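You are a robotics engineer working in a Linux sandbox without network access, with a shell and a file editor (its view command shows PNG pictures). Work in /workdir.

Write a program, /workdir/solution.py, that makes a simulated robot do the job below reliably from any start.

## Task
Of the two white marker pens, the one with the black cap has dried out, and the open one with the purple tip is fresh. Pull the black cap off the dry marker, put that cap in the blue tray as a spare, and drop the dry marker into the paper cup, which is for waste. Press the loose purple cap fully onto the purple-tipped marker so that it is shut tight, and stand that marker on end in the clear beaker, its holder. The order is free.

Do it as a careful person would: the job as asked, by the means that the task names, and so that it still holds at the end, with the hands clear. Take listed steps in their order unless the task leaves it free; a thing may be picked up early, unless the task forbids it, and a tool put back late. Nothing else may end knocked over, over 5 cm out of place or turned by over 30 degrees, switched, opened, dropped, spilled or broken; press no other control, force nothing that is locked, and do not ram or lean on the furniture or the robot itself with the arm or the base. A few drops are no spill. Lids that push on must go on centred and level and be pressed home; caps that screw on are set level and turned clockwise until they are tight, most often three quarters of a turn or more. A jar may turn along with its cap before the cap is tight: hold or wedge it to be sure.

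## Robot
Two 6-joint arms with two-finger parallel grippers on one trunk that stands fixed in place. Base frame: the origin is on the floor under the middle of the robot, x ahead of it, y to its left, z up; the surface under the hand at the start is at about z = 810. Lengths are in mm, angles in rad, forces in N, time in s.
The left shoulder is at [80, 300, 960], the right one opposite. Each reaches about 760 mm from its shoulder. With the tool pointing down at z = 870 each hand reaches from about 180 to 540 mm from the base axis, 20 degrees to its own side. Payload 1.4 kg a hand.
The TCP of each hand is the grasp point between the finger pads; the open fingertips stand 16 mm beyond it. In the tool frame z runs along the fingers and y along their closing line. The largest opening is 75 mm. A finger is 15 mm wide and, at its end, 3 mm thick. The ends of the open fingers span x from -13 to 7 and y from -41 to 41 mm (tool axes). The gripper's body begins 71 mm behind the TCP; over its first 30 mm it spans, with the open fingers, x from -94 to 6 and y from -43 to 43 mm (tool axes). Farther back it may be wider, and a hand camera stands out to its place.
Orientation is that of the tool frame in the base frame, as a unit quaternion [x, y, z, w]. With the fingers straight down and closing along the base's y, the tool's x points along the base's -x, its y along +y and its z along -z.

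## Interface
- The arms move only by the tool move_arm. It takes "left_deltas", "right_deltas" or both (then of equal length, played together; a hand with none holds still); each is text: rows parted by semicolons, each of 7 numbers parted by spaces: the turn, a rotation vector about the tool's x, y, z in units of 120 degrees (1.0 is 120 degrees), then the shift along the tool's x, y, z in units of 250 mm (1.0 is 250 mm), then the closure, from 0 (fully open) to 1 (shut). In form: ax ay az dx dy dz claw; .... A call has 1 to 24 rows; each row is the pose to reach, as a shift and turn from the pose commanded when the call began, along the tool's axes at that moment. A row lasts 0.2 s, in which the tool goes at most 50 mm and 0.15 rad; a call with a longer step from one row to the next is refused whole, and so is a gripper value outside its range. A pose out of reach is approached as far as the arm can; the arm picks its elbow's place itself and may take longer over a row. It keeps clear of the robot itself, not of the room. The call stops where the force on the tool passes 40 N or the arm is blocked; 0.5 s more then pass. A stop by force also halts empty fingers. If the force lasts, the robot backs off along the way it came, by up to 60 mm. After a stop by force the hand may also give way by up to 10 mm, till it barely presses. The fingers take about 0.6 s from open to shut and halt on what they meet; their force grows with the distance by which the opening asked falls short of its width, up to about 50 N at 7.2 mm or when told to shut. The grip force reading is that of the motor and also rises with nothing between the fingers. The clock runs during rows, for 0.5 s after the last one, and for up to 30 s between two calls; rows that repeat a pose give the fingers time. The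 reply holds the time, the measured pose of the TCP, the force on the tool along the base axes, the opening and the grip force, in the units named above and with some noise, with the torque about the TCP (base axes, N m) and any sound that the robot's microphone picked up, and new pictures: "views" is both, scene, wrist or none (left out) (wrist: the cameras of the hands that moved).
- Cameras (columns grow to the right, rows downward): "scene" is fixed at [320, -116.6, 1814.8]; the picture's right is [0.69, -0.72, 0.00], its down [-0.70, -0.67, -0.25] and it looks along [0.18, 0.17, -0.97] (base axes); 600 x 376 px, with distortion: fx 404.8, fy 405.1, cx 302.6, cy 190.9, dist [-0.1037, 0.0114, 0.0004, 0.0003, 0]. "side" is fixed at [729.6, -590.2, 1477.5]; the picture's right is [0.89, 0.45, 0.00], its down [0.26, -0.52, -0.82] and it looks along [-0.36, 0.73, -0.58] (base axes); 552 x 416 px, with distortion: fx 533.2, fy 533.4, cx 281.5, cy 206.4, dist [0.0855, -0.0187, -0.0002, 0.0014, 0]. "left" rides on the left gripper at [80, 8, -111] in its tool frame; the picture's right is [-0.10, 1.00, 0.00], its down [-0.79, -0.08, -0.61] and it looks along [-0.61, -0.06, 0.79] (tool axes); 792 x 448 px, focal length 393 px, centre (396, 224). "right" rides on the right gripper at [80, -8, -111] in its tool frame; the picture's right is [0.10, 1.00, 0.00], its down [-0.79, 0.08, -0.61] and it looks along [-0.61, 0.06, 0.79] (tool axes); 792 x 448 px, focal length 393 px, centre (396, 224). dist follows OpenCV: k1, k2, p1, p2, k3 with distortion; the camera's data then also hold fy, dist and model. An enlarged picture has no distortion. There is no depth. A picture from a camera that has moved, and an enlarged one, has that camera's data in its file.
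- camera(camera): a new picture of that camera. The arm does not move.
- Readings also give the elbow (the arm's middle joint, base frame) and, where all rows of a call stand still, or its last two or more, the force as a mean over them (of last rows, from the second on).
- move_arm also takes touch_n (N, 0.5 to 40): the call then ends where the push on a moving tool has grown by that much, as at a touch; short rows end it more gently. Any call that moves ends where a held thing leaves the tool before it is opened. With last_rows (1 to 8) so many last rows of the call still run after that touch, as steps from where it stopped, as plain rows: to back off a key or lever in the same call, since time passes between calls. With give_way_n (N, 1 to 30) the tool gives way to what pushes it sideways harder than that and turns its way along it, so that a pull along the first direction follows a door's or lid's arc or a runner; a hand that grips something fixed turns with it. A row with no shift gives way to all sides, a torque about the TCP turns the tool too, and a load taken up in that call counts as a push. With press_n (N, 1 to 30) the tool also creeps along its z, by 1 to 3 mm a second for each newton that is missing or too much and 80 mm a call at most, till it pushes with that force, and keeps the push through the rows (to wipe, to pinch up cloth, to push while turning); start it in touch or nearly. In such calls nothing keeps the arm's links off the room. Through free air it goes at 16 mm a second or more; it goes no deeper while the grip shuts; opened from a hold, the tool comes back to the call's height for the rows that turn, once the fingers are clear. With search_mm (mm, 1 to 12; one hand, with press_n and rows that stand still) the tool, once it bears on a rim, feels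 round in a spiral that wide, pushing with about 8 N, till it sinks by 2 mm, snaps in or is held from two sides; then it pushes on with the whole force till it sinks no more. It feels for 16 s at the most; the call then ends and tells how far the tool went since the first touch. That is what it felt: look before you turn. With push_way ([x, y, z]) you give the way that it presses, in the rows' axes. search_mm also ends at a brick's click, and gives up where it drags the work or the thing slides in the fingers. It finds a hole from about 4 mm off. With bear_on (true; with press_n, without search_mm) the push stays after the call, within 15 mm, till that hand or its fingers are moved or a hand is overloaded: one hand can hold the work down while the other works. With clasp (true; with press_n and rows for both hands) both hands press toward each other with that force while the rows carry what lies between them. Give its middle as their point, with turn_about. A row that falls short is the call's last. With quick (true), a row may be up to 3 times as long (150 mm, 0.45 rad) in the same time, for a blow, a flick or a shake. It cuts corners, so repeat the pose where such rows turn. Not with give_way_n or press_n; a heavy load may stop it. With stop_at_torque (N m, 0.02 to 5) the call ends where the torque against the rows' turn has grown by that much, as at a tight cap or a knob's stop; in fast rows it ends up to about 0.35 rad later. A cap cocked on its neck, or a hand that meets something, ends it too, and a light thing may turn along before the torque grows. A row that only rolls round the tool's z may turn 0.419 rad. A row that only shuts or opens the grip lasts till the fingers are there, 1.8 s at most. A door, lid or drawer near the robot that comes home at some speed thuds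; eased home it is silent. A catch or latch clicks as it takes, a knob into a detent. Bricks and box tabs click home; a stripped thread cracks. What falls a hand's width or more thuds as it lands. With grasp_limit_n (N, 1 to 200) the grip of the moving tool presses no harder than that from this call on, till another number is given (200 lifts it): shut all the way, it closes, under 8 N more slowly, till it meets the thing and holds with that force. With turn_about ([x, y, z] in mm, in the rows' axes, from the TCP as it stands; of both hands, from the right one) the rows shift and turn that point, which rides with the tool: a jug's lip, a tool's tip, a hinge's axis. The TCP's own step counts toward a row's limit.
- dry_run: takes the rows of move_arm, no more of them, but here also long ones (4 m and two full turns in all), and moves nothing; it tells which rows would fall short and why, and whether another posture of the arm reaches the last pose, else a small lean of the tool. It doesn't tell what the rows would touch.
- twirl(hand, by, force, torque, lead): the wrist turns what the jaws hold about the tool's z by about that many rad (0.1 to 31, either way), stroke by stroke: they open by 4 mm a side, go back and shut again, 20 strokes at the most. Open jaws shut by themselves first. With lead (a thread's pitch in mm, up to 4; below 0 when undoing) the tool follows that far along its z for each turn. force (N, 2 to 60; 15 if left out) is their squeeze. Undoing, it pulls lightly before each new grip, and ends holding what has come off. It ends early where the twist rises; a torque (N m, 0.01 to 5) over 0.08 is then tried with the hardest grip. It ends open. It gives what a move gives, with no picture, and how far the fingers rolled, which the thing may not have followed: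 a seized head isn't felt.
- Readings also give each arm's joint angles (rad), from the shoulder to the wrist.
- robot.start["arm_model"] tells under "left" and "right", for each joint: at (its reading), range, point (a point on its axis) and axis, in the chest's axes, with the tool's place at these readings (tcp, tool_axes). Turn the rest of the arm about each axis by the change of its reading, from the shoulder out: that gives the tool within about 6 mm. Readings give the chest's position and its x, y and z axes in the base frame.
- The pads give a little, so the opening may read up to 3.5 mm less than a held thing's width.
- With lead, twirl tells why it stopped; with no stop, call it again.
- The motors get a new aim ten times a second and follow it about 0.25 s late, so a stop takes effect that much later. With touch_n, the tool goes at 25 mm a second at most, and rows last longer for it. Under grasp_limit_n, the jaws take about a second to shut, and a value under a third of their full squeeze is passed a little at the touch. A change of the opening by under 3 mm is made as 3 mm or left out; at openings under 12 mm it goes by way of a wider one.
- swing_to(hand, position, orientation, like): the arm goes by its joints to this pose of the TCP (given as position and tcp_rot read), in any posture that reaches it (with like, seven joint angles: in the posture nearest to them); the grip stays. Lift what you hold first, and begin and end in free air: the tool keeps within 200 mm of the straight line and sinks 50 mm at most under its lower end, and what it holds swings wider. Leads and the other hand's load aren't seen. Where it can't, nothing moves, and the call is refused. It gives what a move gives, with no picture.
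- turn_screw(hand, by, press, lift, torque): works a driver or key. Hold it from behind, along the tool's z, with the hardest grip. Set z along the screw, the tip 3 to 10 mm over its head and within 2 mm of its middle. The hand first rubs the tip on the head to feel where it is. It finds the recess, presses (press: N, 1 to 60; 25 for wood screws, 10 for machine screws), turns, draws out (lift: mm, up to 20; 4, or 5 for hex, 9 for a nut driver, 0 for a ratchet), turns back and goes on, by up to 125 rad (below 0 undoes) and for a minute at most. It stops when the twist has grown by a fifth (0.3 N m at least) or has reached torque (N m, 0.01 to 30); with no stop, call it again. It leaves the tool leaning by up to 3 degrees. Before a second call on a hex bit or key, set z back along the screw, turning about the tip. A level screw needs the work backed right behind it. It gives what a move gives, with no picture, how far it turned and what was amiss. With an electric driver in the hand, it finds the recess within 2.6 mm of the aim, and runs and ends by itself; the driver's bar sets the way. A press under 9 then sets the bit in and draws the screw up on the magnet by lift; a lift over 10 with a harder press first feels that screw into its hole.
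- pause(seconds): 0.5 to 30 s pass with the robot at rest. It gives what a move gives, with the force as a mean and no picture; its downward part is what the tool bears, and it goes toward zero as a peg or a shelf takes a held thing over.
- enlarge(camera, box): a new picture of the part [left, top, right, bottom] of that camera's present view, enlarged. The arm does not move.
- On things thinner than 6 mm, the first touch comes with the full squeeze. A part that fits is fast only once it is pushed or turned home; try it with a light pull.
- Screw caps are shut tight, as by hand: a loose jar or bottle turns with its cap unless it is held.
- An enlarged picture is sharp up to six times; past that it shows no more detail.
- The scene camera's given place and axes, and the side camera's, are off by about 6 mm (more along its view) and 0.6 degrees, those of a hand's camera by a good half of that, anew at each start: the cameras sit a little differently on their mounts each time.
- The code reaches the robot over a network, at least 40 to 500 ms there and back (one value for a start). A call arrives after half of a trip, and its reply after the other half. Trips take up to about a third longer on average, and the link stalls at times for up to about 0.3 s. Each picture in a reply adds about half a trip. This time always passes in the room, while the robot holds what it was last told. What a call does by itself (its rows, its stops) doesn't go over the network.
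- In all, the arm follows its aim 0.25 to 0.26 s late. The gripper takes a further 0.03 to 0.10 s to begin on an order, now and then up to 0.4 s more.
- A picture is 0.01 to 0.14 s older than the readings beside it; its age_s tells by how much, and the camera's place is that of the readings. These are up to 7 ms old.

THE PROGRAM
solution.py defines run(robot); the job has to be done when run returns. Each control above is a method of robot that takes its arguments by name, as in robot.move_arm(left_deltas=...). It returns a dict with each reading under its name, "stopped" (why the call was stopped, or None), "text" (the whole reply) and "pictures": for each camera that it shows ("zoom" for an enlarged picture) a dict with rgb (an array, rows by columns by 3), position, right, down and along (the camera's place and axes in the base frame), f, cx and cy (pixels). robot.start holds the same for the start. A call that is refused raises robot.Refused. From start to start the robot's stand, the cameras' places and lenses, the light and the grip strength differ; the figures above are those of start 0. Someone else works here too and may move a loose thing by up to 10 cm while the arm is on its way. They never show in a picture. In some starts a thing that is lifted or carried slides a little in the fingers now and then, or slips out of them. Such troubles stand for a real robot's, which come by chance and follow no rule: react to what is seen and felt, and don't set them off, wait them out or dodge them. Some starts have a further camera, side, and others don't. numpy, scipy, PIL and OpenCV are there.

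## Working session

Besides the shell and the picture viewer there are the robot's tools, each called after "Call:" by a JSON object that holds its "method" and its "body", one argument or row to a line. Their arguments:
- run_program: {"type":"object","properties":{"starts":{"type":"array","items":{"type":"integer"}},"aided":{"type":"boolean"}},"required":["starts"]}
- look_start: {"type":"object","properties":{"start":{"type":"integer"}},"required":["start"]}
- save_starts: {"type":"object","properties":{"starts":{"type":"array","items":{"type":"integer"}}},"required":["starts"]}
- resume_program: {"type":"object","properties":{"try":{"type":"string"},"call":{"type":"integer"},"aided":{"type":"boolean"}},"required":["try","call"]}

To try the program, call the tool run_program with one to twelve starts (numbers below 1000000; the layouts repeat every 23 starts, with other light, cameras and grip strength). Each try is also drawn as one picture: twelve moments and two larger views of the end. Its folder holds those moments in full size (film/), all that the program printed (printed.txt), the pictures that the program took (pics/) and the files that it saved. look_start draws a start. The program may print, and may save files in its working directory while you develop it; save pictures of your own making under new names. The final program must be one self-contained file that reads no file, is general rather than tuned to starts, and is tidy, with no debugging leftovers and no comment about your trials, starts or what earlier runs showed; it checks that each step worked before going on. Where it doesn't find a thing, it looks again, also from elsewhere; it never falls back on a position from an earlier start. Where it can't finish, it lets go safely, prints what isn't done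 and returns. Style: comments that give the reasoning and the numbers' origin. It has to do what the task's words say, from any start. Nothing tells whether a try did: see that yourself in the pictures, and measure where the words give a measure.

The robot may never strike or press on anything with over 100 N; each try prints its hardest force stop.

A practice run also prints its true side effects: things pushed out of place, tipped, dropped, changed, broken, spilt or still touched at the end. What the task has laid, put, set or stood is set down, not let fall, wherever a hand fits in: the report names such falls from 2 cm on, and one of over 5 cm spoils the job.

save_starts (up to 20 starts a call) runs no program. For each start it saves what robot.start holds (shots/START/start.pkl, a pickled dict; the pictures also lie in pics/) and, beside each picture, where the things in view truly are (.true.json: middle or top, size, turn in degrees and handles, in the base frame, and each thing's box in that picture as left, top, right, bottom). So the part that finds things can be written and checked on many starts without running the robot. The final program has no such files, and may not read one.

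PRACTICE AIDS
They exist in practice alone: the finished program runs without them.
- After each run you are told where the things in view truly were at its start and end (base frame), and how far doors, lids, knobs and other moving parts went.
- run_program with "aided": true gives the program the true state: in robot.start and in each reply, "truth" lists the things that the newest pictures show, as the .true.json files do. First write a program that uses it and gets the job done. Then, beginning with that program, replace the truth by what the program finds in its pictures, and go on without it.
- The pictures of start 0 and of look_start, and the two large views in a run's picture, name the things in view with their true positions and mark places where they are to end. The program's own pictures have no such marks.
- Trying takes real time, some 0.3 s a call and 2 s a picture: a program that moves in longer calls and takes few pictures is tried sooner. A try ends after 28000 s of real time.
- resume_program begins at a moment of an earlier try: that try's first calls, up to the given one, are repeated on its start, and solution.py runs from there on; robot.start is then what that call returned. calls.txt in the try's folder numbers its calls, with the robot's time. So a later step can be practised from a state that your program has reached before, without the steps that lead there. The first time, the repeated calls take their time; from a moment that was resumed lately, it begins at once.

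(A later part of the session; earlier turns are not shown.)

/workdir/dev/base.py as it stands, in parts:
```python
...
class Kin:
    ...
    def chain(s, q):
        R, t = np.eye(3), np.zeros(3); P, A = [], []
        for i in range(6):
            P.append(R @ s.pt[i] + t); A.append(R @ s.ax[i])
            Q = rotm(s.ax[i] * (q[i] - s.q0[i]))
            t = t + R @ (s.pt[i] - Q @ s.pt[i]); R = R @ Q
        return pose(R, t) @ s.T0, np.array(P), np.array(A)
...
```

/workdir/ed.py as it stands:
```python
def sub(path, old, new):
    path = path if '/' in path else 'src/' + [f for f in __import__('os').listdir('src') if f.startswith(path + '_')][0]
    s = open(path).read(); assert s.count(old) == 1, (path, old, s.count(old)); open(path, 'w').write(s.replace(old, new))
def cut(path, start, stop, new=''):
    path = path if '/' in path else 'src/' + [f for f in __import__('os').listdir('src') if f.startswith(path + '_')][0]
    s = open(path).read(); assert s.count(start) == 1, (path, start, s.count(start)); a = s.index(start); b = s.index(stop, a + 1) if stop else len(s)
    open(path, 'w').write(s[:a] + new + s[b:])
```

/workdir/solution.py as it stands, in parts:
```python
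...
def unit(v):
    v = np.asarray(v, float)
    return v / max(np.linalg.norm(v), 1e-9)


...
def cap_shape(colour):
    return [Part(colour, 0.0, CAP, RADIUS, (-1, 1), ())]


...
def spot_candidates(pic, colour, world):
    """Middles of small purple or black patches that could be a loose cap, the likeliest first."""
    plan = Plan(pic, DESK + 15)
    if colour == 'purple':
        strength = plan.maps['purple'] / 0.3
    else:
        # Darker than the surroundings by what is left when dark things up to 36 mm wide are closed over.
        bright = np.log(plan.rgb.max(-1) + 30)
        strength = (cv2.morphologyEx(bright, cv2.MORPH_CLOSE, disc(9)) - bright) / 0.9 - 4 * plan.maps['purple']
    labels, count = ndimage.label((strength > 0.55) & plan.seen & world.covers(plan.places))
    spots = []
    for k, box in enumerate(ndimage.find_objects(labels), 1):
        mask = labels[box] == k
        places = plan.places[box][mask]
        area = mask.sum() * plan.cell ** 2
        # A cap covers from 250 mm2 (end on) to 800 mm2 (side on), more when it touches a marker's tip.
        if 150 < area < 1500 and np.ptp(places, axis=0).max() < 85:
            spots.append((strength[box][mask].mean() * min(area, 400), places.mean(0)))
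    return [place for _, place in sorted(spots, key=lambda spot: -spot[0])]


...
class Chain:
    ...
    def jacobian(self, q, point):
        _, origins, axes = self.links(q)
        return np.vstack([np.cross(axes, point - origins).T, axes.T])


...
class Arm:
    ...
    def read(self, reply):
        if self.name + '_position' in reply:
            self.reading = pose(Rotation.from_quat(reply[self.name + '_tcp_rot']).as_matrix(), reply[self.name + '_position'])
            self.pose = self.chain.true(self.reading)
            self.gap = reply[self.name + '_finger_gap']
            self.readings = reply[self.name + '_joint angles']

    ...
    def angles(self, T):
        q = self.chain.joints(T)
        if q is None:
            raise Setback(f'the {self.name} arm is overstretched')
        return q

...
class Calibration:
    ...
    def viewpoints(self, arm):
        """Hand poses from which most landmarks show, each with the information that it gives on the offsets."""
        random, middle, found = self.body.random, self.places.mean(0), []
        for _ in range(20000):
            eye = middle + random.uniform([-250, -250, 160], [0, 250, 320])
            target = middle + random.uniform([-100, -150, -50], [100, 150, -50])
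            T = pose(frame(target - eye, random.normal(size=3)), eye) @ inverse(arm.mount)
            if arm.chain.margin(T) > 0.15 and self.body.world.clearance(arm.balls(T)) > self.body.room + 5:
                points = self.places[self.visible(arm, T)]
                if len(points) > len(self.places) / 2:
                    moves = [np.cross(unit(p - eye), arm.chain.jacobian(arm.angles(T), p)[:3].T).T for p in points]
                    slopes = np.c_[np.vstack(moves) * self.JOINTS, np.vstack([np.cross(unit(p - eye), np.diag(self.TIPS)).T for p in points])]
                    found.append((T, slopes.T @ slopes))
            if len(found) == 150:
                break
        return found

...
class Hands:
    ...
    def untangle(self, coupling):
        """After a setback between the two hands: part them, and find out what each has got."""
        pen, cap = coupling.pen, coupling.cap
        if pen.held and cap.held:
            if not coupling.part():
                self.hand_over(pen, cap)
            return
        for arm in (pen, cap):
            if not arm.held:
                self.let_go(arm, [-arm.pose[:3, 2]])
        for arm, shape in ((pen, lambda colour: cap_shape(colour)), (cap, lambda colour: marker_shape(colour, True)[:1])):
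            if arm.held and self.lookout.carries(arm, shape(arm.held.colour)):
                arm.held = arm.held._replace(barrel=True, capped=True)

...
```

```bash
cd /workdir && sed -n 331,600p src/j_job.py
```

```text
        try:
            if not coupling.pull():
                raise Setback('the black cap did not come off')
        except Setback:
            self.untangle(coupling)
            raise
        coupling.pen.held = pen


# ---------------------------------------------------------------- what to do next

class Job(Hands):
    """Looks, takes the step that is due, and looks again, so that a setback only costs a round."""

    ROUNDS = 40                                   # nine are needed when all goes well
    PATIENCE = 8                                  # setbacks in a row after which the job is given up

    def __init__(self, robot):
        super().__init__(robot)
        self.delivered = set()                    # names of the things that have been let go of in their homes
        self.done = set()                         # of those that have been seen there
        self.lost = set()                         # of the things that a whole search has not found
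        self.streak = 0                           # setbacks since the last step that worked

    def holder(self, name):
        return next((arm for arm in self.body.arms if arm.held and arm.held.name == name), None)

    def known(self, name):
        return self.holder(name).held if self.holder(name) else self.world.things.get(name)

    def wanted(self):
        """The things that should be found on the desk."""
        names = ['cup', 'beaker', 'tray', 'black marker', 'purple marker']
        for colour in ('black', 'purple'):
            marker = self.known(colour + ' marker')
            if marker and not marker.capped or colour + ' cap' in self.ready:
                names.append(colour + ' cap')
        return [name for name in names if name not in self.done and not self.holder(name)]

    def missing(self):
        return {name for name in self.wanted() if name not in self.world.things}

    def survey(self, camera='scene'):
        """The containers bound the search for the markers, and how these are found tells which loose caps there are."""
        pic = self.body.picture(camera)

        def at_home(names):
            return {name for name in names if self.lookout.occupied(HOMES[name], camera, pic)}

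        self.lookout.survey([*VESSELS, 'tray'], camera, pic)
        self.done |= at_home(self.delivered - self.done)
        for kind in ('marker', 'cap'):
            self.lookout.survey([name for name in self.wanted() if name.endswith(kind)], camera, pic)
        self.done |= at_home(self.missing() & self.ready - self.delivered)       # it may have slipped out just there

    def survey_past(self, arms):
        """Survey from above with these arms out of the way."""
        for arm in arms:
            if not arm.held and arm.pose[0, 3] > 250:
                self.attempt(self.rise, arm)
            self.attempt(self.stand_by, arm, self.body.solid(arm))
        self.survey()

    def peer(self, place):
        """Survey a patch of the desk, a little larger than the tray, with the camera of a free hand."""
        body, patch = self.body, np.array(list(itertools.product((-100, 0, 100), (-140, 0, 140), (DESK, DESK + TRAY_HEIGHT))))
        arm = min((arm for arm in body.arms if not arm.held), key=lambda arm: np.linalg.norm(arm.chain.foot - place))
        for _ in range(3):
            vantage = plan_vantage(body, arm, patch + [*place[:2], 0], [-UP], 480, body.solid(body.other(arm)))
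            if vantage is None:
                break
            body.travel(arm, vantage, tolerance=20)
            self.survey(arm.name)
            if 'tray' in self.world.things or self.lookout.glimpse is None:
                break
            place = self.lookout.glimpse.centre   # a part of the tray shows, so the rest is near
        self.park(arm)

    def searches(self):
        """Ever wider searches, each as an action and its argument."""
        free, loaded = ([arm for arm in self.body.arms if bool(arm.held) == busy] for busy in (False, True))
        yield self.survey_past, free
        if free and 'black cap' in self.missing() and 'tray' in self.world.things:    # which may be outside the overhead picture
            yield self.peer, self.world.things['tray'].centre
        if loaded:
            yield self.survey_past, loaded
        if 'side' in self.body.cameras and self.missing() != {'tray'}:                # too flat a view to outline a box
            yield self.survey, 'side'
        # Patches all over the arms' reach; the outer ones first if the overhead picture leaves them out.
        places = [np.array([x, y, DESK]) for y in (140, -140, 420, -420) for x in (540, 380)]
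        for place in sorted(places * bool(free), key=lambda place: bool(in_picture(self.body.overhead, place, 40))):
            yield self.peer, place

    def look(self):
        """Bring the world up to date, and search for what is missing."""
        if self.missing() <= self.lost:
            self.survey()
        for action, argument in self.searches():
            if self.missing() <= self.lost:
                break
            self.attempt(action, argument)
        self.lost, self.leads_home = self.missing(), {}
        items = [thing.centre[0] for thing in self.world.things.values() if isinstance(thing, Item)]
        if items and self.middle is None:
            self.middle = np.array([np.mean(items) - 10, 10, DESK])

    def calibrate(self):
        self.lost = {'tray'}                      # it is no landmark, so a search for it can wait
        self.look()
        calibration = Calibration(self.body)
        for arm in self.body.arms:
            self.attempt(calibration.examine, arm)
            self.park(arm)
        # All places are now measured anew, and are good to about 10 mm.
        self.world.clear()
        self.lookout, self.middle, self.lost, self.body.room = Lookout(self.body), None, set(), 20.0

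    def by_distance(self, name):
        return sorted(self.body.arms, key=lambda arm: np.linalg.norm(arm.chain.foot - self.world.things[name].centre))

    def relocate(self, item):
        """Move a thing that cannot be taken in a useful way to where it can."""
        grasps = plan_grasps(self.body, item, self.body.arms, self.BY_BARREL + [-80, -28, -12] + self.BY_CAP * item.capped, least=3)
        if not grasps:
            raise Setback(f'no way to take the {item.name}')
        self.pick(item, grasps[0])
        self.put_aside(grasps[0].arm)

    def take_home(self, name):
        """A thing that is ready: into its home with it."""
        arm = self.holder(name)
        if arm:
            path = self.plan_delivery(arm, arm.held)
            if path is None:
                return self.put_aside(arm)        # for the other arm, or for a better grasp
            self.deliver(arm, path)
            self.delivered.add(name)
            return self.park_free_arms()
        self.delivered.discard(name)
        item = self.world.things[name]
        for arm in self.by_distance(HOMES[name]):
            for grasp in self.grasps_for(item, arm):
                return self.pick(item, grasp)
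        return self.relocate(item)

    def by_its_cap(self, name):
        """The hand that holds a capped marker by its cap; if there is none yet, takes a step towards that."""
        arm = self.holder(name)
        if arm and fit_to_meet(arm.held):
            return arm
        if arm:
            return self.put_aside(arm)
        item = self.world.things[name]
        for arm in self.by_distance('tray' if item.colour == 'black' else 'beaker'):
            for grasp in self.grasps_for(item, arm):
                return self.pick(item, grasp)
        return self.relocate(item)

    def cap_fresh_marker(self):
        """Get the cap into one hand and the marker into the other, then join them."""
        things, stuck = self.world.things, []
        for arm in self.body.arms:
            if arm.held and not fit_to_meet(arm.held):
                return self.put_aside(arm)
        if self.holder('purple cap') and self.holder('purple marker'):
            return self.shut(self.bring_together(self.holder('purple marker'), self.holder('purple cap')), False)
        for cap_arm in self.by_distance('beaker'):
            roles = {'purple cap': cap_arm, 'purple marker': self.body.other(cap_arm)}
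            if all(self.holder(name) in (None, arm) for name, arm in roles.items()):
                plans = {name: next(self.grasps_for(things[name], arm), None) for name, arm in roles.items() if not self.holder(name)}
                if all(plans.values()):
                    name = next(iter(plans))
                    return self.pick(things[name], plans[name])
                stuck += [name for name in plans if not plans[name]]
        for arm in self.body.arms:
            if arm.held:
                return self.put_aside(arm)
        return self.relocate(things[stuck[self.body.random.integers(len(stuck))]])

    def secure_fresh_cap(self):
        """A cap that is on its marker, but is not known to be home, is pressed home."""
        arm = self.by_its_cap('purple marker')
        if arm:
            self.shut(self.take_barrel(arm, 1), True)

    def uncap_dry_marker(self):
        arm = self.by_its_cap('black marker')
        if arm:
            self.uncap(self.take_barrel(arm, -1))

    def choices(self):
        """The steps that could be taken now, the most obvious first."""
        things, fresh, dry = self.world.things, self.known('purple marker'), self.known('black marker')
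        if fresh and not fresh.capped:
            self.ready.discard('purple marker')
        if dry and dry.capped and 'black cap' not in self.done:
            self.ready -= {'black marker', 'black cap'}
        elif dry or self.holder('black cap'):
            self.ready |= {'black marker', 'black cap'}
        held = [arm.held for arm in self.body.arms if arm.held]
        for item in held or [thing for thing in things.values() if isinstance(thing, Item)]:
            if item.name in self.ready and HOMES[item.name] in things:
                yield functools.partial(self.take_home, item.name)
        colours = {item.colour for item in held} or {'purple', 'black'}
        if fresh and 'purple' in colours and 'beaker' in things and 'purple marker' not in self.ready:
            if fresh.capped:
                yield self.secure_fresh_cap
            elif self.known('purple cap'):
                yield self.cap_fresh_marker
        if dry and 'black' in colours and 'cup' in things and 'tray' in things and 'black marker' not in self.ready:
            yield self.uncap_dry_marker
        for item in held:
            yield functools.partial(self.put_aside, self.holder(item.name))

    def recover(self):
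        """After a setback: forget what has slipped out, and get clear of whatever a hand may touch."""
        for arm in self.body.arms:
            if arm.held and arm.gap < 11:
                arm.held = None
            if arm.astray or apart(arm.pose, arm.command)[0] > 15:
                self.body.resync(arm)
            if self.world.clearance(self.body.solid(arm)) < 10 or self.streak > 1:
                self.rise(arm)

    def attempt(self, action, *arguments):
        try:
            action(*arguments)
        except Setback as setback:
            print('Setback:', setback)
            return False
        return True

    def advance(self):
        self.look()
        if self.done == set(HOMES):               # see that it all still holds, now that the hands are clear
            self.done.clear()
            self.look()
        choices = list(self.choices())
        if choices:                               # a step that has failed twice in a row gives way to the next
            choices[self.streak // 2 % len(choices)]()
        elif self.done != set(HOMES):
            self.lost.clear()
            self.lookout.mirages.clear()
            self.streak += 2                      # whole searches are not worth as many repeats
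            raise Setback('not found: ' + ', '.join(self.missing()))

    def work(self):
        for arm in self.body.arms:
            self.attempt(self.rise, arm)
            self.attempt(self.park, arm)
        self.attempt(self.calibrate)
        for _ in range(self.ROUNDS):
            if self.done == set(HOMES) or self.streak >= self.PATIENCE:
                break
            self.streak = 0 if self.attempt(self.advance) else self.streak + 1
            if self.streak:
                self.attempt(self.recover)
        for arm in self.body.arms:
            if arm.held and not self.attempt(self.put_aside, arm):
                self.attempt(self.body.lower, arm, 200)
                self.attempt(self.let_go, arm, [UP])
            self.attempt(self.park, arm)
        for name, home in HOMES.items():
            print(f'The {name} is in the {home}.' if name in self.done else f'NOT DONE: the {name} is not seen in the {home}.')


def run(robot):
    Job(robot).work()
```

```bash
cd /workdir && cp -r src src_v10 && PYTHONPATH=. python - <<'EOF'
from ed import *
sub('fz', """                    moves = [np.cross(unit(p - eye), arm.chain.jacobian(arm.angles(T), p)[:3].T).T for p in points]
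                    slopes = np.c_[np.vstack(moves) * self.JOINTS, np.vstack([np.cross(unit(p - eye), np.diag(self.TIPS)).T for p in points])]
""", """                    turns = [np.cross(unit(p - eye), arm.chain.jacobian(arm.angles(T), p)[:3].T).T for p in points]
                    shifts = [np.cross(unit(p - eye), np.diag(self.TIPS)).T for p in points]
                    slopes = np.c_[np.vstack(turns) * self.JOINTS, np.vstack(shifts)]
""")
sub('j', "((pen, lambda colour: cap_shape(colour)), (cap,", "((pen, cap_shape), (cap,")
sub('c', "labels, count = ndimage.label((strength", "labels, _ = ndimage.label((strength")
EOF
cat src/[a-z]*_*.py > solution.py && python -c "import ast;ast.parse(open('solution.py').read())" && awk 'length>140' solution.py | wc -l && grep -n "open(\|imwrite\|truth\|dbg\|trace" solution.py | head; wc solution.py
```

```text
0
  2497  15558 126767 solution.py
```

Call:
{"method": "run_program", "body": {
  "starts": [144,145,146,147,148,149,150,151,152,153,154,155]
}}

```text
start 144: the program ran to its end; ended at 463 s after 267 calls; force stops 0; side effects: none; picture: runs/050_start144/film.png
truly, at the start (base frame, mm): marker middle [470.0, 161.0, 819.0], turned 0.0 degrees; paper cup middle [620.0, 110.0, 866.0], turned 0.0 degrees; marker middle [500.0, -89.0, 819.0], turned 0.0 degrees; beaker middle [560.0, -170.0, 875.0], turned 0.0 degrees; parts tray middle [550.0, 430.0, 845.0], turned 90.0 degrees; experiment module middle [590.0, -390.0, 860.0], turned 0.0 degrees; marker cap middle [470.0, 108.0, 819.0], turned 0.0 degrees; marker cap middle [460.0, 70.0, 831.0], turned 0.0 degrees; first desk right drawer middle [542.0, -230.0, 691.0], slid to 0.0 (shut 0.0, open 320.0); first desk left drawer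 middle [542.0, 370.0, 691.0], slid to 0.0 (shut 0.0, open 320.0); first power console direct voltage knob middle [751.0, -280.0, 930.0], turned to 0.0 degrees (shut 0.0, open 240.0); first power console voltage knob middle [751.0, 330.0, 925.0], turned to -0.0 degrees (shut 0.0, open 228.0); first power console direct current switch middle [755.0, -180.0, 910.0], turned to -7.0 degrees (shut -7.0, open 7.0)
truly, at the end (base frame, mm): marker middle [623.0, 123.0, 871.0], turned -31.0 degrees; paper cup middle [620.0, 109.0, 866.0], turned 0.0 degrees; marker middle [568.0, -168.0, 873.0], turned -64.0 degrees; beaker middle [560.0, -170.0, 875.0], turned 0.0 degrees; marker cap middle [540.0, 431.0, 823.0], turned 90.0 degrees; parts tray middle [550.0, 430.0, 845.0], turned 90.0 degrees; fuse holder middle [459.0, -347.0, 680.0], turned -90.0 degrees; experiment module middle [590.0, -390.0, 860.0], turned 0.0 degrees
truly, parts that move: first desk right drawer slides from 0 (shut) to 320 (open) mm: 0 at the start, 0 to 0 on the way, 0 at the end; first desk left drawer slides from 0 (shut) to 320 (open) mm: 0 at the start, 0 to 0 on the way, 0 at the end; first power console direct voltage knob turns from 0 (shut) to 240 (open) degrees: 0 at the start, 0 to 0 on the way, 0 at the end; first power console voltage knob turns from 0 (shut) to 228 (open) degrees: -0 at the start, -0 to -0 on the way, -0 at the end; first power console direct current switch turns from -7 (shut) to 7 (open) degrees: -7 at the start, -7 to -7 on the way, -7 at the end; first reverse contactor plunger slides from 0 (shut) to 5 (open) mm: -0 at the start, -0 to -0 on the way, -0 at the end; first forward contactor plunger slides from 0 (shut) to 5 (open) mm: -0 at the start, -0 to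 -0 on the way, -0 at the end; first resistance box tens knob turns from 0 (shut) to 270 (open) degrees: 0 at the start, 0 to 0 on the way, 0 at the end
The purple marker is in the beaker.
The black cap is in the tray.
The black marker is in the cup.

start 145: the program ran to its end; ended at 523 s after 257 calls; force stops 0; side effects: none; picture: runs/050_start145/film.png
truly, at the start (base frame, mm): marker middle [420.0, 111.0, 819.0], turned 0.0 degrees; paper cup middle [570.0, 60.0, 866.0], turned 0.0 degrees; marker middle [450.0, -139.0, 819.0], turned 0.0 degrees; beaker middle [510.0, -220.0, 875.0], turned 0.0 degrees; parts tray middle [500.0, 380.0, 845.0], turned 90.0 degrees; first desk right drawer middle [492.0, -280.0, 691.0], slid to 0.0 (shut 0.0, open 320.0); first desk left drawer middle [492.0, 320.0, 691.0], slid to 0.0 (shut 0.0, open 320.0); experiment module middle [540.0, -440.0, 860.0], turned 0.0 degrees; marker cap middle [420.0, 58.0, 819.0], turned 0.0 degrees; marker cap middle [410.0, 20.0, 831.0], turned 0.0 degrees; first power console voltage knob middle [701.0, 280.0, 925.0], turned to -0.0 degrees (shut 0.0, open 228.0); first power console direct voltage knob middle [701.0, -330.0, 930.0], turned to 0.0 degrees (shut 0.0, open 240.0); first power console direct current switch middle [705.0, -230.0, 910.0], turned to -7.0 degrees (shut -7.0, open 7.0); first power console start button middle [705.0, 472.0, 890.0], slid to -0.0 (shut 0.0, open 3.0)
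truly, at the end (base frame, mm): marker middle [584.0, 71.0, 872.0], turned -55.0 degrees; paper cup middle [570.0, 60.0, 866.0], turned 0.0 degrees; marker middle [510.0, -222.0, 873.0], turned -24.0 degrees; beaker middle [510.0, -220.0, 875.0], turned 0.0 degrees; marker cap middle [474.0, 379.0, 823.0], turned 90.0 degrees; parts tray middle [500.0, 380.0, 845.0], turned 90.0 degrees; experiment module middle [540.0, -440.0, 860.0], turned 0.0 degrees; fuse holder middle [409.0, -397.0, 680.0], turned -90.0 degrees; marker cap middle [510.0, -222.0, 926.0], turned 10.0 degrees
truly, parts that move: first desk right drawer slides from 0 (shut) to 320 (open) mm: 0 at the start, 0 to 0 on the way, 0 at the end; first desk left drawer slides from 0 (shut) to 320 (open) mm: 0 at the start, 0 to 0 on the way, 0 at the end; first power console voltage knob turns from 0 (shut) to 228 (open) degrees: -0 at the start, -0 to -0 on the way, -0 at the end; first power console direct voltage knob turns from 0 (shut) to 240 (open) degrees: 0 at the start, 0 to 0 on the way, 0 at the end; first power console direct current switch turns from -7 (shut) to 7 (open) degrees: -7 at the start, -7 to -7 on the way, -7 at the end; first power console start button slides from 0 (shut) to 3 (open) mm: -0 at the start, -0 to -0 on the way, -0 at the end; first reverse contactor plunger slides from 0 (shut) to 5 (open) mm: -0 at the start, -0 to -0 on the way, -0 at the end; first contactor module stop button slides from 0 (shut) to 3 (open) mm: -0 at the start, -0 to -0 on the way, -0 at the end
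The purple marker is in the beaker.
The black cap is in the tray.
The black marker is in the cup.

start 146: the program ran to its end; ended at 504 s after 282 calls; force stops 0; side effects: none; picture: runs/050_start146/film.png
truly, at the start (base frame, mm): marker middle [420.0, 161.0, 819.0], turned 0.0 degrees; paper cup middle [570.0, 110.0, 866.0], turned 0.0 degrees; marker middle [450.0, -89.0, 819.0], turned 0.0 degrees; beaker middle [510.0, -170.0, 875.0], turned 0.0 degrees; experiment module middle [540.0, -390.0, 860.0], turned 0.0 degrees; first desk right drawer middle [492.0, -230.0, 691.0], slid to 0.0 (shut 0.0, open 320.0); marker cap middle [420.0, 108.0, 819.0], turned 0.0 degrees; parts tray middle [500.0, 430.0, 845.0], turned 90.0 degrees; marker cap middle [410.0, 70.0, 831.0], turned 0.0 degrees; first desk left drawer middle [492.0, 370.0, 691.0], slid to 0.0 (shut 0.0, open 320.0); first power console direct voltage knob middle [701.0, -280.0, 930.0], turned to 0.0 degrees (shut 0.0, open 240.0); first power console direct current switch middle [705.0, -180.0, 910.0], turned to -7.0 degrees (shut -7.0, open 7.0); first power console voltage knob middle [701.0, 330.0, 925.0], turned to -0.0 degrees (shut 0.0, open 228.0)
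truly, at the end (base frame, mm): marker middle [575.0, 125.0, 872.0], turned -27.0 degrees; paper cup middle [569.0, 109.0, 866.0], turned 0.0 degrees; marker middle [500.0, -163.0, 873.0], turned -67.0 degrees; beaker middle [510.0, -170.0, 875.0], turned 0.0 degrees; parts tray middle [500.0, 430.0, 845.0], turned 90.0 degrees; marker cap middle [502.0, 431.0, 823.0], turned 90.0 degrees; experiment module middle [540.0, -390.0, 860.0], turned 0.0 degrees; fuse holder middle [409.0, -347.0, 680.0], turned -90.0 degrees; first desk left drawer middle [492.0, 370.0, 691.0], slid to 0.0 (shut 0.0, open 320.0)
truly, parts that move: first desk right drawer slides from 0 (shut) to 320 (open) mm: 0 at the start, 0 to 0 on the way, 0 at the end; first desk left drawer slides from 0 (shut) to 320 (open) mm: 0 at the start, 0 to 0 on the way, 0 at the end; first power console direct voltage knob turns from 0 (shut) to 240 (open) degrees: 0 at the start, 0 to 0 on the way, 0 at the end; first power console direct current switch turns from -7 (shut) to 7 (open) degrees: -7 at the start, -7 to -7 on the way, -7 at the end; first power console voltage knob turns from 0 (shut) to 228 (open) degrees: -0 at the start, -0 to -0 on the way, -0 at the end; first voltmeter input switch turns from -7 (shut) to 7 (open) degrees: -7 at the start, -7 to -7 on the way, -7 at the end; first reverse contactor plunger slides from 0 (shut) to 5 (open) mm: -0 at the start, -0 to -0 on the way, -0 at the end; first contactor module stop button slides from 0 (shut) to 3 (open) mm: -0 at the start, -0 to -0 on the way, -0 at the end
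The purple marker is in the beaker.
The black cap is in the tray.
The black marker is in the cup.

start 147: the program ran to its end; ended at 472 s after 264 calls; force stops 0; side effects: none; picture: runs/050_start147/film.png
truly, at the start (base frame, mm): marker middle [470.0, 161.0, 819.0], turned 0.0 degrees; paper cup middle [620.0, 110.0, 866.0], turned 0.0 degrees; marker middle [500.0, -89.0, 819.0], turned 0.0 degrees; beaker middle [560.0, -170.0, 875.0], turned 0.0 degrees; parts tray middle [550.0, 430.0, 845.0], turned 90.0 degrees; experiment module middle [590.0, -390.0, 860.0], turned 0.0 degrees; marker cap middle [470.0, 108.0, 819.0], turned 0.0 degrees; marker cap middle [460.0, 70.0, 831.0], turned 0.0 degrees; first desk right drawer middle [542.0, -230.0, 691.0], slid to 0.0 (shut 0.0, open 320.0); first desk left drawer middle [542.0, 370.0, 691.0], slid to 0.0 (shut 0.0, open 320.0); first power console direct voltage knob middle [751.0, -280.0, 930.0], turned to 0.0 degrees (shut 0.0, open 240.0); first power console voltage knob middle [751.0, 330.0, 925.0], turned to -0.0 degrees (shut 0.0, open 228.0); first power console direct current switch middle [755.0, -180.0, 910.0], turned to -7.0 degrees (shut -7.0, open 7.0); first power console start button middle [755.0, 522.0, 890.0], slid to -0.0 (shut 0.0, open 3.0)
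truly, at the end (base frame, mm): marker middle [635.0, 114.0, 872.0], turned -23.0 degrees; paper cup middle [619.0, 110.0, 866.0], turned 0.0 degrees; marker middle [560.0, -171.0, 873.0], turned -43.0 degrees; beaker middle [560.0, -170.0, 875.0], turned 0.0 degrees; parts tray middle [550.0, 430.0, 845.0], turned 90.0 degrees; marker cap middle [548.0, 427.0, 823.0], turned 90.0 degrees; fuse holder middle [459.0, -347.0, 680.0], turned -90.0 degrees; experiment module middle [590.0, -390.0, 860.0], turned 0.0 degrees
truly, parts that move: first desk right drawer slides from 0 (shut) to 320 (open) mm: 0 at the start, 0 to 0 on the way, 0 at the end; first desk left drawer slides from 0 (shut) to 320 (open) mm: 0 at the start, 0 to 0 on the way, 0 at the end; first power console direct voltage knob turns from 0 (shut) to 240 (open) degrees: 0 at the start, 0 to 0 on the way, 0 at the end; first power console voltage knob turns from 0 (shut) to 228 (open) degrees: -0 at the start, -0 to -0 on the way, -0 at the end; first power console direct current switch turns from -7 (shut) to 7 (open) degrees: -7 at the start, -7 to -7 on the way, -7 at the end; first power console start button slides from 0 (shut) to 3 (open) mm: -0 at the start, -0 to -0 on the way, -0 at the end; first resistance box hundreds knob turns from 0 (shut) to 270 (open) degrees: 270 at the start, 270 to 270 on the way, 270 at the end; first power console stop button slides from 0 (shut) to 3 (open) mm: -0 at the start, -0 to -0 on the way, -0 at the end
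The purple marker is in the beaker.
The black cap is in the tray.
The black marker is in the cup.

start 148: the program ran to its end; ended at 525 s after 307 calls; force stops 0; side effects: none; picture: runs/050_start148/film.png
truly, at the start (base frame, mm): marker middle [420.0, 111.0, 819.0], turned 0.0 degrees; paper cup middle [570.0, 60.0, 866.0], turned 0.0 degrees; marker middle [450.0, -139.0, 819.0], turned 0.0 degrees; beaker middle [510.0, -220.0, 875.0], turned 0.0 degrees; parts tray middle [500.0, 380.0, 845.0], turned 90.0 degrees; first desk right drawer middle [492.0, -280.0, 691.0], slid to 0.0 (shut 0.0, open 320.0); first desk left drawer middle [492.0, 320.0, 691.0], slid to 0.0 (shut 0.0, open 320.0); experiment module middle [540.0, -440.0, 860.0], turned 0.0 degrees; marker cap middle [420.0, 58.0, 819.0], turned 0.0 degrees; marker cap middle [410.0, 20.0, 831.0], turned 0.0 degrees; first power console voltage knob middle [701.0, 280.0, 925.0], turned to -0.0 degrees (shut 0.0, open 228.0); first power console direct voltage knob middle [701.0, -330.0, 930.0], turned to 0.0 degrees (shut 0.0, open 240.0); first power console direct current switch middle [705.0, -230.0, 910.0], turned to -7.0 degrees (shut -7.0, open 7.0); first power console start button middle [705.0, 472.0, 890.0], slid to -0.0 (shut 0.0, open 3.0)
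truly, at the end (base frame, mm): marker middle [581.0, 71.0, 872.0], turned 146.0 degrees; paper cup middle [569.0, 60.0, 866.0], turned 0.0 degrees; marker middle [507.0, -219.0, 873.0], turned -5.0 degrees; beaker middle [510.0, -220.0, 875.0], turned 0.0 degrees; parts tray middle [500.0, 380.0, 845.0], turned 90.0 degrees; marker cap middle [499.0, 375.0, 823.0], turned 0.0 degrees; fuse holder middle [409.0, -397.0, 680.0], turned -90.0 degrees; experiment module middle [540.0, -440.0, 860.0], turned 0.0 degrees; marker cap middle [507.0, -219.0, 926.0], turned -20.0 degrees
truly, parts that move: first desk right drawer slides from 0 (shut) to 320 (open) mm: 0 at the start, 0 to 0 on the way, 0 at the end; first desk left drawer slides from 0 (shut) to 320 (open) mm: 0 at the start, 0 to 0 on the way, 0 at the end; first power console voltage knob turns from 0 (shut) to 228 (open) degrees: -0 at the start, -0 to -0 on the way, -0 at the end; first power console direct voltage knob turns from 0 (shut) to 240 (open) degrees: 0 at the start, 0 to 0 on the way, 0 at the end; first power console direct current switch turns from -7 (shut) to 7 (open) degrees: -7 at the start, -7 to -7 on the way, -7 at the end; first power console start button slides from 0 (shut) to 3 (open) mm: -0 at the start, -0 to -0 on the way, -0 at the end; first reverse contactor plunger slides from 0 (shut) to 5 (open) mm: -0 at the start, -0 to -0 on the way, -0 at the end; first forward contactor plunger slides from 0 (shut) to 5 (open) mm: -0 at the start, -0 to -0 on the way, -0 at the end
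Setback: the black marker slipped out of the fingers
The purple marker is in the beaker.
The black cap is in the tray.
The black marker is in the cup.

start 149: the program ran to its end; ended at 428 s after 246 calls; force stops 0; side effects: none; picture: runs/050_start149/film.png
truly, at the start (base frame, mm): marker middle [420.0, 161.0, 819.0], turned 0.0 degrees; paper cup middle [570.0, 110.0, 866.0], turned 0.0 degrees; marker middle [450.0, -89.0, 819.0], turned 0.0 degrees; beaker middle [510.0, -170.0, 875.0], turned 0.0 degrees; experiment module middle [540.0, -390.0, 860.0], turned 0.0 degrees; first desk right drawer middle [492.0, -230.0, 691.0], slid to 0.0 (shut 0.0, open 320.0); marker cap middle [420.0, 108.0, 819.0], turned 0.0 degrees; parts tray middle [500.0, 430.0, 845.0], turned 90.0 degrees; marker cap middle [410.0, 70.0, 831.0], turned 0.0 degrees; first desk left drawer middle [492.0, 370.0, 691.0], slid to 0.0 (shut 0.0, open 320.0); first power console direct voltage knob middle [701.0, -280.0, 930.0], turned to 0.0 degrees (shut 0.0, open 240.0); first power console direct current switch middle [705.0, -180.0, 910.0], turned to -7.0 degrees (shut -7.0, open 7.0); first power console voltage knob middle [701.0, 330.0, 925.0], turned to -0.0 degrees (shut 0.0, open 228.0)
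truly, at the end (base frame, mm): marker middle [576.0, 124.0, 872.0], turned -33.0 degrees; paper cup middle [570.0, 109.0, 866.0], turned 0.0 degrees; marker middle [450.0, -89.0, 819.0], turned 0.0 degrees; beaker middle [519.0, -87.0, 875.0], turned -3.0 degrees; parts tray middle [500.0, 430.0, 845.0], turned 90.0 degrees; marker cap middle [504.0, 434.0, 823.0], turned -180.0 degrees; experiment module middle [540.0, -390.0, 860.0], turned 0.0 degrees; first desk left drawer middle [492.0, 370.0, 691.0], slid to 0.0 (shut 0.0, open 320.0)
truly, parts that move: first desk right drawer slides from 0 (shut) to 320 (open) mm: 0 at the start, 0 to 0 on the way, 0 at the end; first desk left drawer slides from 0 (shut) to 320 (open) mm: 0 at the start, 0 to 0 on the way, 0 at the end; first power console direct voltage knob turns from 0 (shut) to 240 (open) degrees: 0 at the start, 0 to 0 on the way, 0 at the end; first power console direct current switch turns from -7 (shut) to 7 (open) degrees: -7 at the start, -7 to -7 on the way, -7 at the end; first power console voltage knob turns from 0 (shut) to 228 (open) degrees: -0 at the start, -0 to -0 on the way, -0 at the end; first power console start button slides from 0 (shut) to 3 (open) mm: -0 at the start, -0 to -0 on the way, -0 at the end; first reverse contactor plunger slides from 0 (shut) to 5 (open) mm: -0 at the start, -0 to -0 on the way, -0 at the end; first contactor module stop button slides from 0 (shut) to 3 (open) mm: -0 at the start, -0 to -0 on the way, -0 at the end
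Setback: no way to take the purple marker
Setback: no way to take the purple marker
Setback: no way to take the purple marker
Setback: no way to take the purple marker
Setback: no way to take the purple marker
Setback: no way to take the purple marker
Setback: no way to take the purple marker
Setback: no way to take the purple marker
Setback: no way to take the purple marker
Setback: no way to take the purple marker
NOT DONE: the purple marker is not seen in the beaker.
The black cap is in the tray.
The black marker is in the cup.

start 150: the program ran to its end; ended at 491 s after 303 calls; force stops 0; side effects: none; picture: runs/050_start150/film.png
truly, at the start (base frame, mm): marker middle [470.0, 161.0, 819.0], turned 0.0 degrees; paper cup middle [620.0, 110.0, 866.0], turned 0.0 degrees; marker middle [500.0, -89.0, 819.0], turned 0.0 degrees; beaker middle [560.0, -170.0, 875.0], turned 0.0 degrees; parts tray middle [550.0, 430.0, 845.0], turned 90.0 degrees; marker cap middle [470.0, 108.0, 819.0], turned 0.0 degrees; experiment module middle [590.0, -390.0, 860.0], turned 0.0 degrees; marker cap middle [460.0, 70.0, 831.0], turned 0.0 degrees; first desk left drawer middle [542.0, 370.0, 691.0], slid to 0.0 (shut 0.0, open 320.0); first desk right drawer middle [542.0, -230.0, 691.0], slid to 0.0 (shut 0.0, open 320.0); first power console voltage knob middle [751.0, 330.0, 925.0], turned to -0.0 degrees (shut 0.0, open 228.0); first power console direct voltage knob middle [751.0, -280.0, 930.0], turned to 0.0 degrees (shut 0.0, open 240.0); first power console direct current switch middle [755.0, -180.0, 910.0], turned to -7.0 degrees (shut -7.0, open 7.0); first power console start button middle [755.0, 522.0, 890.0], slid to -0.0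 (shut 0.0, open 3.0)
truly, at the end (base frame, mm): marker middle [607.0, 105.0, 871.0], turned -43.0 degrees; paper cup middle [621.0, 110.0, 866.0], turned 0.0 degrees; marker middle [559.0, -176.0, 873.0], turned -41.0 degrees; beaker middle [560.0, -170.0, 875.0], turned 0.0 degrees; marker cap middle [540.0, 438.0, 823.0], turned -89.0 degrees; parts tray middle [550.0, 430.0, 845.0], turned 90.0 degrees; fuse holder middle [459.0, -347.0, 680.0], turned -90.0 degrees
truly, parts that move: first desk left drawer slides from 0 (shut) to 320 (open) mm: 0 at the start, 0 to 0 on the way, 0 at the end; first desk right drawer slides from 0 (shut) to 320 (open) mm: 0 at the start, 0 to 0 on the way, 0 at the end; first power console voltage knob turns from 0 (shut) to 228 (open) degrees: -0 at the start, -0 to -0 on the way, -0 at the end; first power console direct voltage knob turns from 0 (shut) to 240 (open) degrees: 0 at the start, 0 to 0 on the way, 0 at the end; first power console direct current switch turns from -7 (shut) to 7 (open) degrees: -7 at the start, -7 to -7 on the way, -7 at the end; first power console start button slides from 0 (shut) to 3 (open) mm: -0 at the start, -0 to -0 on the way, -0 at the end; first reverse contactor plunger slides from 0 (shut) to 5 (open) mm: -0 at the start, -0 to -0 on the way, -0 at the end; first contactor module stop button slides from 0 (shut) to 3 (open) mm: -0 at the start, -0 to -0 on the way, -0 at the end
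Setback: the black marker slipped out of the fingers
The purple marker is in the beaker.
The black cap is in the tray.
The black marker is in the cup.

start 151: the program ran to its end; ended at 538 s after 279 calls; force stops 0; side effects: none; picture: runs/050_start151/film.png
truly, at the start (base frame, mm): marker middle [420.0, 111.0, 819.0], turned 0.0 degrees; paper cup middle [570.0, 60.0, 866.0], turned 0.0 degrees; marker middle [450.0, -139.0, 819.0], turned 0.0 degrees; beaker middle [510.0, -220.0, 875.0], turned 0.0 degrees; parts tray middle [500.0, 380.0, 845.0], turned 90.0 degrees; first desk right drawer middle [492.0, -280.0, 691.0], slid to 0.0 (shut 0.0, open 320.0); first desk left drawer middle [492.0, 320.0, 691.0], slid to 0.0 (shut 0.0, open 320.0); experiment module middle [540.0, -440.0, 860.0], turned 0.0 degrees; marker cap middle [420.0, 58.0, 819.0], turned 0.0 degrees; marker cap middle [410.0, 20.0, 831.0], turned 0.0 degrees; first power console voltage knob middle [701.0, 280.0, 925.0], turned to -0.0 degrees (shut 0.0, open 228.0); first power console direct voltage knob middle [701.0, -330.0, 930.0], turned to 0.0 degrees (shut 0.0, open 240.0); first power console direct current switch middle [705.0, -230.0, 910.0], turned to -7.0 degrees (shut -7.0, open 7.0); first power console start button middle [705.0, 472.0, 890.0], slid to -0.0 (shut 0.0, open 3.0)
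truly, at the end (base frame, mm): marker middle [579.0, 77.0, 872.0], turned -10.0 degrees; paper cup middle [570.0, 60.0, 866.0], turned 0.0 degrees; marker middle [510.0, -223.0, 873.0], turned 46.0 degrees; beaker middle [510.0, -220.0, 875.0], turned 0.0 degrees; parts tray middle [500.0, 380.0, 845.0], turned 90.0 degrees; marker cap middle [498.0, 375.0, 823.0], turned 179.0 degrees; experiment module middle [540.0, -440.0, 860.0], turned 0.0 degrees; fuse holder middle [409.0, -397.0, 680.0], turned -90.0 degrees; marker cap middle [510.0, -223.0, 926.0], turned 11.0 degrees
truly, parts that move: first desk right drawer slides from 0 (shut) to 320 (open) mm: 0 at the start, 0 to 0 on the way, 0 at the end; first desk left drawer slides from 0 (shut) to 320 (open) mm: 0 at the start, 0 to 0 on the way, 0 at the end; first power console voltage knob turns from 0 (shut) to 228 (open) degrees: -0 at the start, -0 to -0 on the way, -0 at the end; first power console direct voltage knob turns from 0 (shut) to 240 (open) degrees: 0 at the start, 0 to 0 on the way, 0 at the end; first power console direct current switch turns from -7 (shut) to 7 (open) degrees: -7 at the start, -7 to -7 on the way, -7 at the end; first power console start button slides from 0 (shut) to 3 (open) mm: -0 at the start, -0 to -0 on the way, -0 at the end; first resistance box tens knob turns from 0 (shut) to 270 (open) degrees: 0 at the start, 0 to 0 on the way, 0 at the end; first resistance box hundreds knob turns from 0 (shut) to 270 (open) degrees: 270 at the start, 270 to 270 on the way, 270 at the end
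The purple marker is in the beaker.
The black cap is in the tray.
The black marker is in the cup.

start 152: the program ran to its end; ended at 528 s after 319 calls; force stops 0; side effects: none; picture: runs/050_start152/film.png
truly, at the start (base frame, mm): marker middle [370.0, 211.0, 819.0], turned 0.0 degrees; paper cup middle [520.0, 160.0, 866.0], turned 0.0 degrees; marker middle [400.0, -39.0, 819.0], turned 0.0 degrees; beaker middle [460.0, -120.0, 875.0], turned 0.0 degrees; marker cap middle [370.0, 158.0, 819.0], turned 0.0 degrees; marker cap middle [360.0, 120.0, 831.0], turned 0.0 degrees; experiment module middle [490.0, -340.0, 860.0], turned 0.0 degrees; parts tray middle [450.0, 480.0, 845.0], turned 90.0 degrees; first desk left drawer middle [442.0, 420.0, 691.0], slid to 0.0 (shut 0.0, open 320.0); first desk right drawer middle [442.0, -180.0, 691.0], slid to 0.0 (shut 0.0, open 320.0); first power console voltage knob middle [651.0, 380.0, 925.0], turned to -0.0 degrees (shut 0.0, open 228.0); first power console direct voltage knob middle [651.0, -230.0, 930.0], turned to 0.0 degrees (shut 0.0, open 240.0); first power console start button middle [655.0, 572.0, 890.0], slid to -0.0 (shut 0.0, open 3.0); first power console direct current switch middle [655.0, -130.0, 910.0], turned to -7.0 degrees (shut -7.0, open 7.0); first power console stop button middle [655.0, 630.0, 890.0], slid to -0.0 (shut 0.0, open 3.0); first contactor module stop button middle [694.0, 367.0, 1215.0], slid to -0.0 (shut 0.0, open 3.0)
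truly, at the end (base frame, mm): marker middle [525.0, 173.0, 872.0], turned -90.0 degrees; paper cup middle [520.0, 159.0, 866.0], turned 0.0 degrees; marker middle [455.0, -118.0, 873.0], turned -62.0 degrees; beaker middle [460.0, -120.0, 875.0], turned 0.0 degrees; parts tray middle [450.0, 480.0, 845.0], turned 90.0 degrees; marker cap middle [450.0, 479.0, 823.0], turned -179.0 degrees; experiment module middle [490.0, -340.0, 860.0], turned 0.0 degrees; first desk left drawer middle [442.0, 420.0, 691.0], slid to 0.0 (shut 0.0, open 320.0)
truly, parts that move: first desk left drawer slides from 0 (shut) to 320 (open) mm: 0 at the start, 0 to 0 on the way, 0 at the end; first desk right drawer slides from 0 (shut) to 320 (open) mm: 0 at the start, 0 to 0 on the way, 0 at the end; first power console voltage knob turns from 0 (shut) to 228 (open) degrees: -0 at the start, -0 to -0 on the way, -0 at the end; first power console direct voltage knob turns from 0 (shut) to 240 (open) degrees: 0 at the start, 0 to 0 on the way, 0 at the end; first power console start button slides from 0 (shut) to 3 (open) mm: -0 at the start, -0 to -0 on the way, -0 at the end; first power console direct current switch turns from -7 (shut) to 7 (open) degrees: -7 at the start, -7 to -7 on the way, -7 at the end; first power console stop button slides from 0 (shut) to 3 (open) mm: -0 at the start, -0 to -0 on the way, -0 at the end; first contactor module stop button slides from 0 (shut) to 3 (open) mm: -0 at the start, -0 to -0 on the way, -0 at the end
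Setback: the black marker slipped out of the fingers
Setback: the black marker slipped out of the fingers
The purple marker is in the beaker.
The black cap is in the tray.
The black marker is in the cup.

start 153: the program ran to its end; ended at 511 s after 290 calls; force stops 0; side effects: none; picture: runs/050_start153/film.png
truly, at the start (base frame, mm): marker middle [420.0, 161.0, 819.0], turned 0.0 degrees; paper cup middle [570.0, 110.0, 866.0], turned 0.0 degrees; marker middle [450.0, -89.0, 819.0], turned 0.0 degrees; beaker middle [510.0, -170.0, 875.0], turned 0.0 degrees; experiment module middle [540.0, -390.0, 860.0], turned 0.0 degrees; first desk right drawer middle [492.0, -230.0, 691.0], slid to 0.0 (shut 0.0, open 320.0); marker cap middle [420.0, 108.0, 819.0], turned 0.0 degrees; parts tray middle [500.0, 430.0, 845.0], turned 90.0 degrees; marker cap middle [410.0, 70.0, 831.0], turned 0.0 degrees; first desk left drawer middle [492.0, 370.0, 691.0], slid to 0.0 (shut 0.0, open 320.0); first power console direct voltage knob middle [701.0, -280.0, 930.0], turned to 0.0 degrees (shut 0.0, open 240.0); first power console direct current switch middle [705.0, -180.0, 910.0], turned to -7.0 degrees (shut -7.0, open 7.0); first power console voltage knob middle [701.0, 330.0, 925.0], turned to -0.0 degrees (shut 0.0, open 228.0)
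truly, at the end (base frame, mm): marker middle [580.0, 120.0, 872.0], turned -1.0 degrees; paper cup middle [569.0, 109.0, 866.0], turned 0.0 degrees; marker middle [508.0, -164.0, 873.0], turned 24.0 degrees; beaker middle [510.0, -170.0, 875.0], turned 0.0 degrees; marker cap middle [492.0, 431.0, 823.0], turned 90.0 degrees; parts tray middle [500.0, 430.0, 845.0], turned 90.0 degrees; experiment module middle [540.0, -390.0, 860.0], turned 0.0 degrees; first desk left drawer middle [492.0, 370.0, 691.0], slid to 0.0 (shut 0.0, open 320.0)
truly, parts that move: first desk right drawer slides from 0 (shut) to 320 (open) mm: 0 at the start, 0 to 0 on the way, 0 at the end; first desk left drawer slides from 0 (shut) to 320 (open) mm: 0 at the start, 0 to 0 on the way, 0 at the end; first power console direct voltage knob turns from 0 (shut) to 240 (open) degrees: 0 at the start, 0 to 0 on the way, 0 at the end; first power console direct current switch turns from -7 (shut) to 7 (open) degrees: -7 at the start, -7 to -7 on the way, -7 at the end; first power console voltage knob turns from 0 (shut) to 228 (open) degrees: -0 at the start, -0 to -0 on the way, -0 at the end; first voltmeter input switch turns from -7 (shut) to 7 (open) degrees: -7 at the start, -7 to -7 on the way, -7 at the end; first power console start button slides from 0 (shut) to 3 (open) mm: -0 at the start, -0 to -0 on the way, -0 at the end; first power console stop button slides from 0 (shut) to 3 (open) mm: -0 at the start, -0 to -0 on the way, -0 at the end
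The purple marker is in the beaker.
The black cap is in the tray.
The black marker is in the cup.

start 154: the program ran to its end; ended at 497 s after 264 calls; force stops 0; side effects: none; picture: runs/050_start154/film.png
truly, at the start (base frame, mm): marker middle [370.0, 161.0, 819.0], turned 0.0 degrees; paper cup middle [520.0, 110.0, 866.0], turned 0.0 degrees; marker middle [400.0, -89.0, 819.0], turned 0.0 degrees; beaker middle [460.0, -170.0, 875.0], turned 0.0 degrees; parts tray middle [450.0, 430.0, 845.0], turned 90.0 degrees; marker cap middle [370.0, 108.0, 819.0], turned 0.0 degrees; experiment module middle [490.0, -390.0, 860.0], turned 0.0 degrees; first desk left drawer middle [442.0, 370.0, 691.0], slid to 0.0 (shut 0.0, open 320.0); marker cap middle [360.0, 70.0, 831.0], turned 0.0 degrees; first desk right drawer middle [442.0, -230.0, 691.0], slid to 0.0 (shut 0.0, open 320.0); first power console voltage knob middle [651.0, 330.0, 925.0], turned to -0.0 degrees (shut 0.0, open 228.0); first power console start button middle [655.0, 522.0, 890.0], slid to -0.0 (shut 0.0, open 3.0); first power console direct voltage knob middle [651.0, -280.0, 930.0], turned to 0.0 degrees (shut 0.0, open 240.0); first power console direct current switch middle [655.0, -180.0, 910.0], turned to -7.0 degrees (shut -7.0, open 7.0); first power console stop button middle [655.0, 580.0, 890.0], slid to -0.0 (shut 0.0, open 3.0); first power console emergency stop button middle [630.0, 645.0, 890.0], slid to 0.0 (shut 0.0, open 8.0)
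truly, at the end (base frame, mm): marker middle [535.0, 117.0, 872.0], turned -83.0 degrees; paper cup middle [520.0, 110.0, 866.0], turned 0.0 degrees; marker middle [456.0, -177.0, 873.0], turned 65.0 degrees; beaker middle [460.0, -170.0, 875.0], turned 0.0 degrees; marker cap middle [441.0, 421.0, 823.0], turned 1.0 degrees; parts tray middle [450.0, 430.0, 845.0], turned 90.0 degrees; experiment module middle [490.0, -390.0, 860.0], turned 0.0 degrees; first desk left drawer middle [442.0, 370.0, 691.0], slid to 0.0 (shut 0.0, open 320.0); marker cap middle [456.0, -176.0, 926.0], turned 18.0 degrees
truly, parts that move: first desk left drawer slides from 0 (shut) to 320 (open) mm: 0 at the start, 0 to 0 on the way, 0 at the end; first desk right drawer slides from 0 (shut) to 320 (open) mm: 0 at the start, 0 to 0 on the way, 0 at the end; first power console voltage knob turns from 0 (shut) to 228 (open) degrees: -0 at the start, -0 to -0 on the way, -0 at the end; first power console start button slides from 0 (shut) to 3 (open) mm: -0 at the start, -0 to -0 on the way, -0 at the end; first power console direct voltage knob turns from 0 (shut) to 240 (open) degrees: 0 at the start, 0 to 0 on the way, 0 at the end; first power console direct current switch turns from -7 (shut) to 7 (open) degrees: -7 at the start, -7 to -7 on the way, -7 at the end; first power console stop button slides from 0 (shut) to 3 (open) mm: -0 at the start, -0 to -0 on the way, -0 at the end; first power console emergency stop button slides from 0 (shut) to 8 (open) mm: 0 at the start, 0 to 0 on the way, 0 at the end
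The purple marker is in the beaker.
The black cap is in the tray.
The black marker is in the cup.

start 155: the program ran to its end; ended at 609 s after 311 calls; force stops 0; side effects: none; picture: runs/050_start155/film.png
truly, at the start (base frame, mm): marker middle [370.0, 161.0, 819.0], turned 0.0 degrees; paper cup middle [520.0, 110.0, 866.0], turned 0.0 degrees; marker middle [400.0, -89.0, 819.0], turned 0.0 degrees; beaker middle [460.0, -170.0, 875.0], turned 0.0 degrees; parts tray middle [450.0, 430.0, 845.0], turned 90.0 degrees; marker cap middle [370.0, 108.0, 819.0], turned 0.0 degrees; experiment module middle [490.0, -390.0, 860.0], turned 0.0 degrees; first desk left drawer middle [442.0, 370.0, 691.0], slid to 0.0 (shut 0.0, open 320.0); marker cap middle [360.0, 70.0, 831.0], turned 0.0 degrees; first desk right drawer middle [442.0, -230.0, 691.0], slid to 0.0 (shut 0.0, open 320.0); first power console voltage knob middle [651.0, 330.0, 925.0], turned to -0.0 degrees (shut 0.0, open 228.0); first power console start button middle [655.0, 522.0, 890.0], slid to -0.0 (shut 0.0, open 3.0); first power console direct voltage knob middle [651.0, -280.0, 930.0], turned to 0.0 degrees (shut 0.0, open 240.0); first power console direct current switch middle [655.0, -180.0, 910.0], turned to -7.0 degrees (shut -7.0, open 7.0); first power console stop button middle [655.0, 580.0, 890.0], slid to -0.0 (shut 0.0, open 3.0); first power console emergency stop button middle [630.0, 645.0, 890.0], slid to 0.0 (shut 0.0, open 8.0)
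truly, at the end (base frame, mm): marker middle [533.0, 119.0, 872.0], turned -69.0 degrees; paper cup middle [520.0, 110.0, 866.0], turned 0.0 degrees; marker middle [457.0, -165.0, 873.0], turned 32.0 degrees; beaker middle [460.0, -170.0, 875.0], turned 0.0 degrees; parts tray middle [450.0, 430.0, 845.0], turned 90.0 degrees; marker cap middle [454.0, 424.0, 823.0], turned 180.0 degrees; experiment module middle [490.0, -390.0, 860.0], turned 0.0 degrees; first desk left drawer middle [442.0, 370.0, 691.0], slid to 0.0 (shut 0.0, open 320.0); marker cap middle [457.0, -165.0, 926.0], turned 16.0 degrees
truly, parts that move: first desk left drawer slides from 0 (shut) to 320 (open) mm: 0 at the start, 0 to 0 on the way, 0 at the end; first desk right drawer slides from 0 (shut) to 320 (open) mm: 0 at the start, 0 to 0 on the way, 0 at the end; first power console voltage knob turns from 0 (shut) to 228 (open) degrees: -0 at the start, -0 to -0 on the way, -0 at the end; first power console start button slides from 0 (shut) to 3 (open) mm: -0 at the start, -0 to -0 on the way, -0 at the end; first power console direct voltage knob turns from 0 (shut) to 240 (open) degrees: 0 at the start, 0 to 0 on the way, 0 at the end; first power console direct current switch turns from -7 (shut) to 7 (open) degrees: -7 at the start, -7 to -7 on the way, -7 at the end; first power console stop button slides from 0 (shut) to 3 (open) mm: -0 at the start, -0 to -0 on the way, -0 at the end; first power console emergency stop button slides from 0 (shut) to 8 (open) mm: 0 at the start, 0 to 0 on the way, 0 at the end
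Setback: the black marker slipped out of the fingers
The purple marker is in the beaker.
The black cap is in the tray.
The black marker is in the cup.
```

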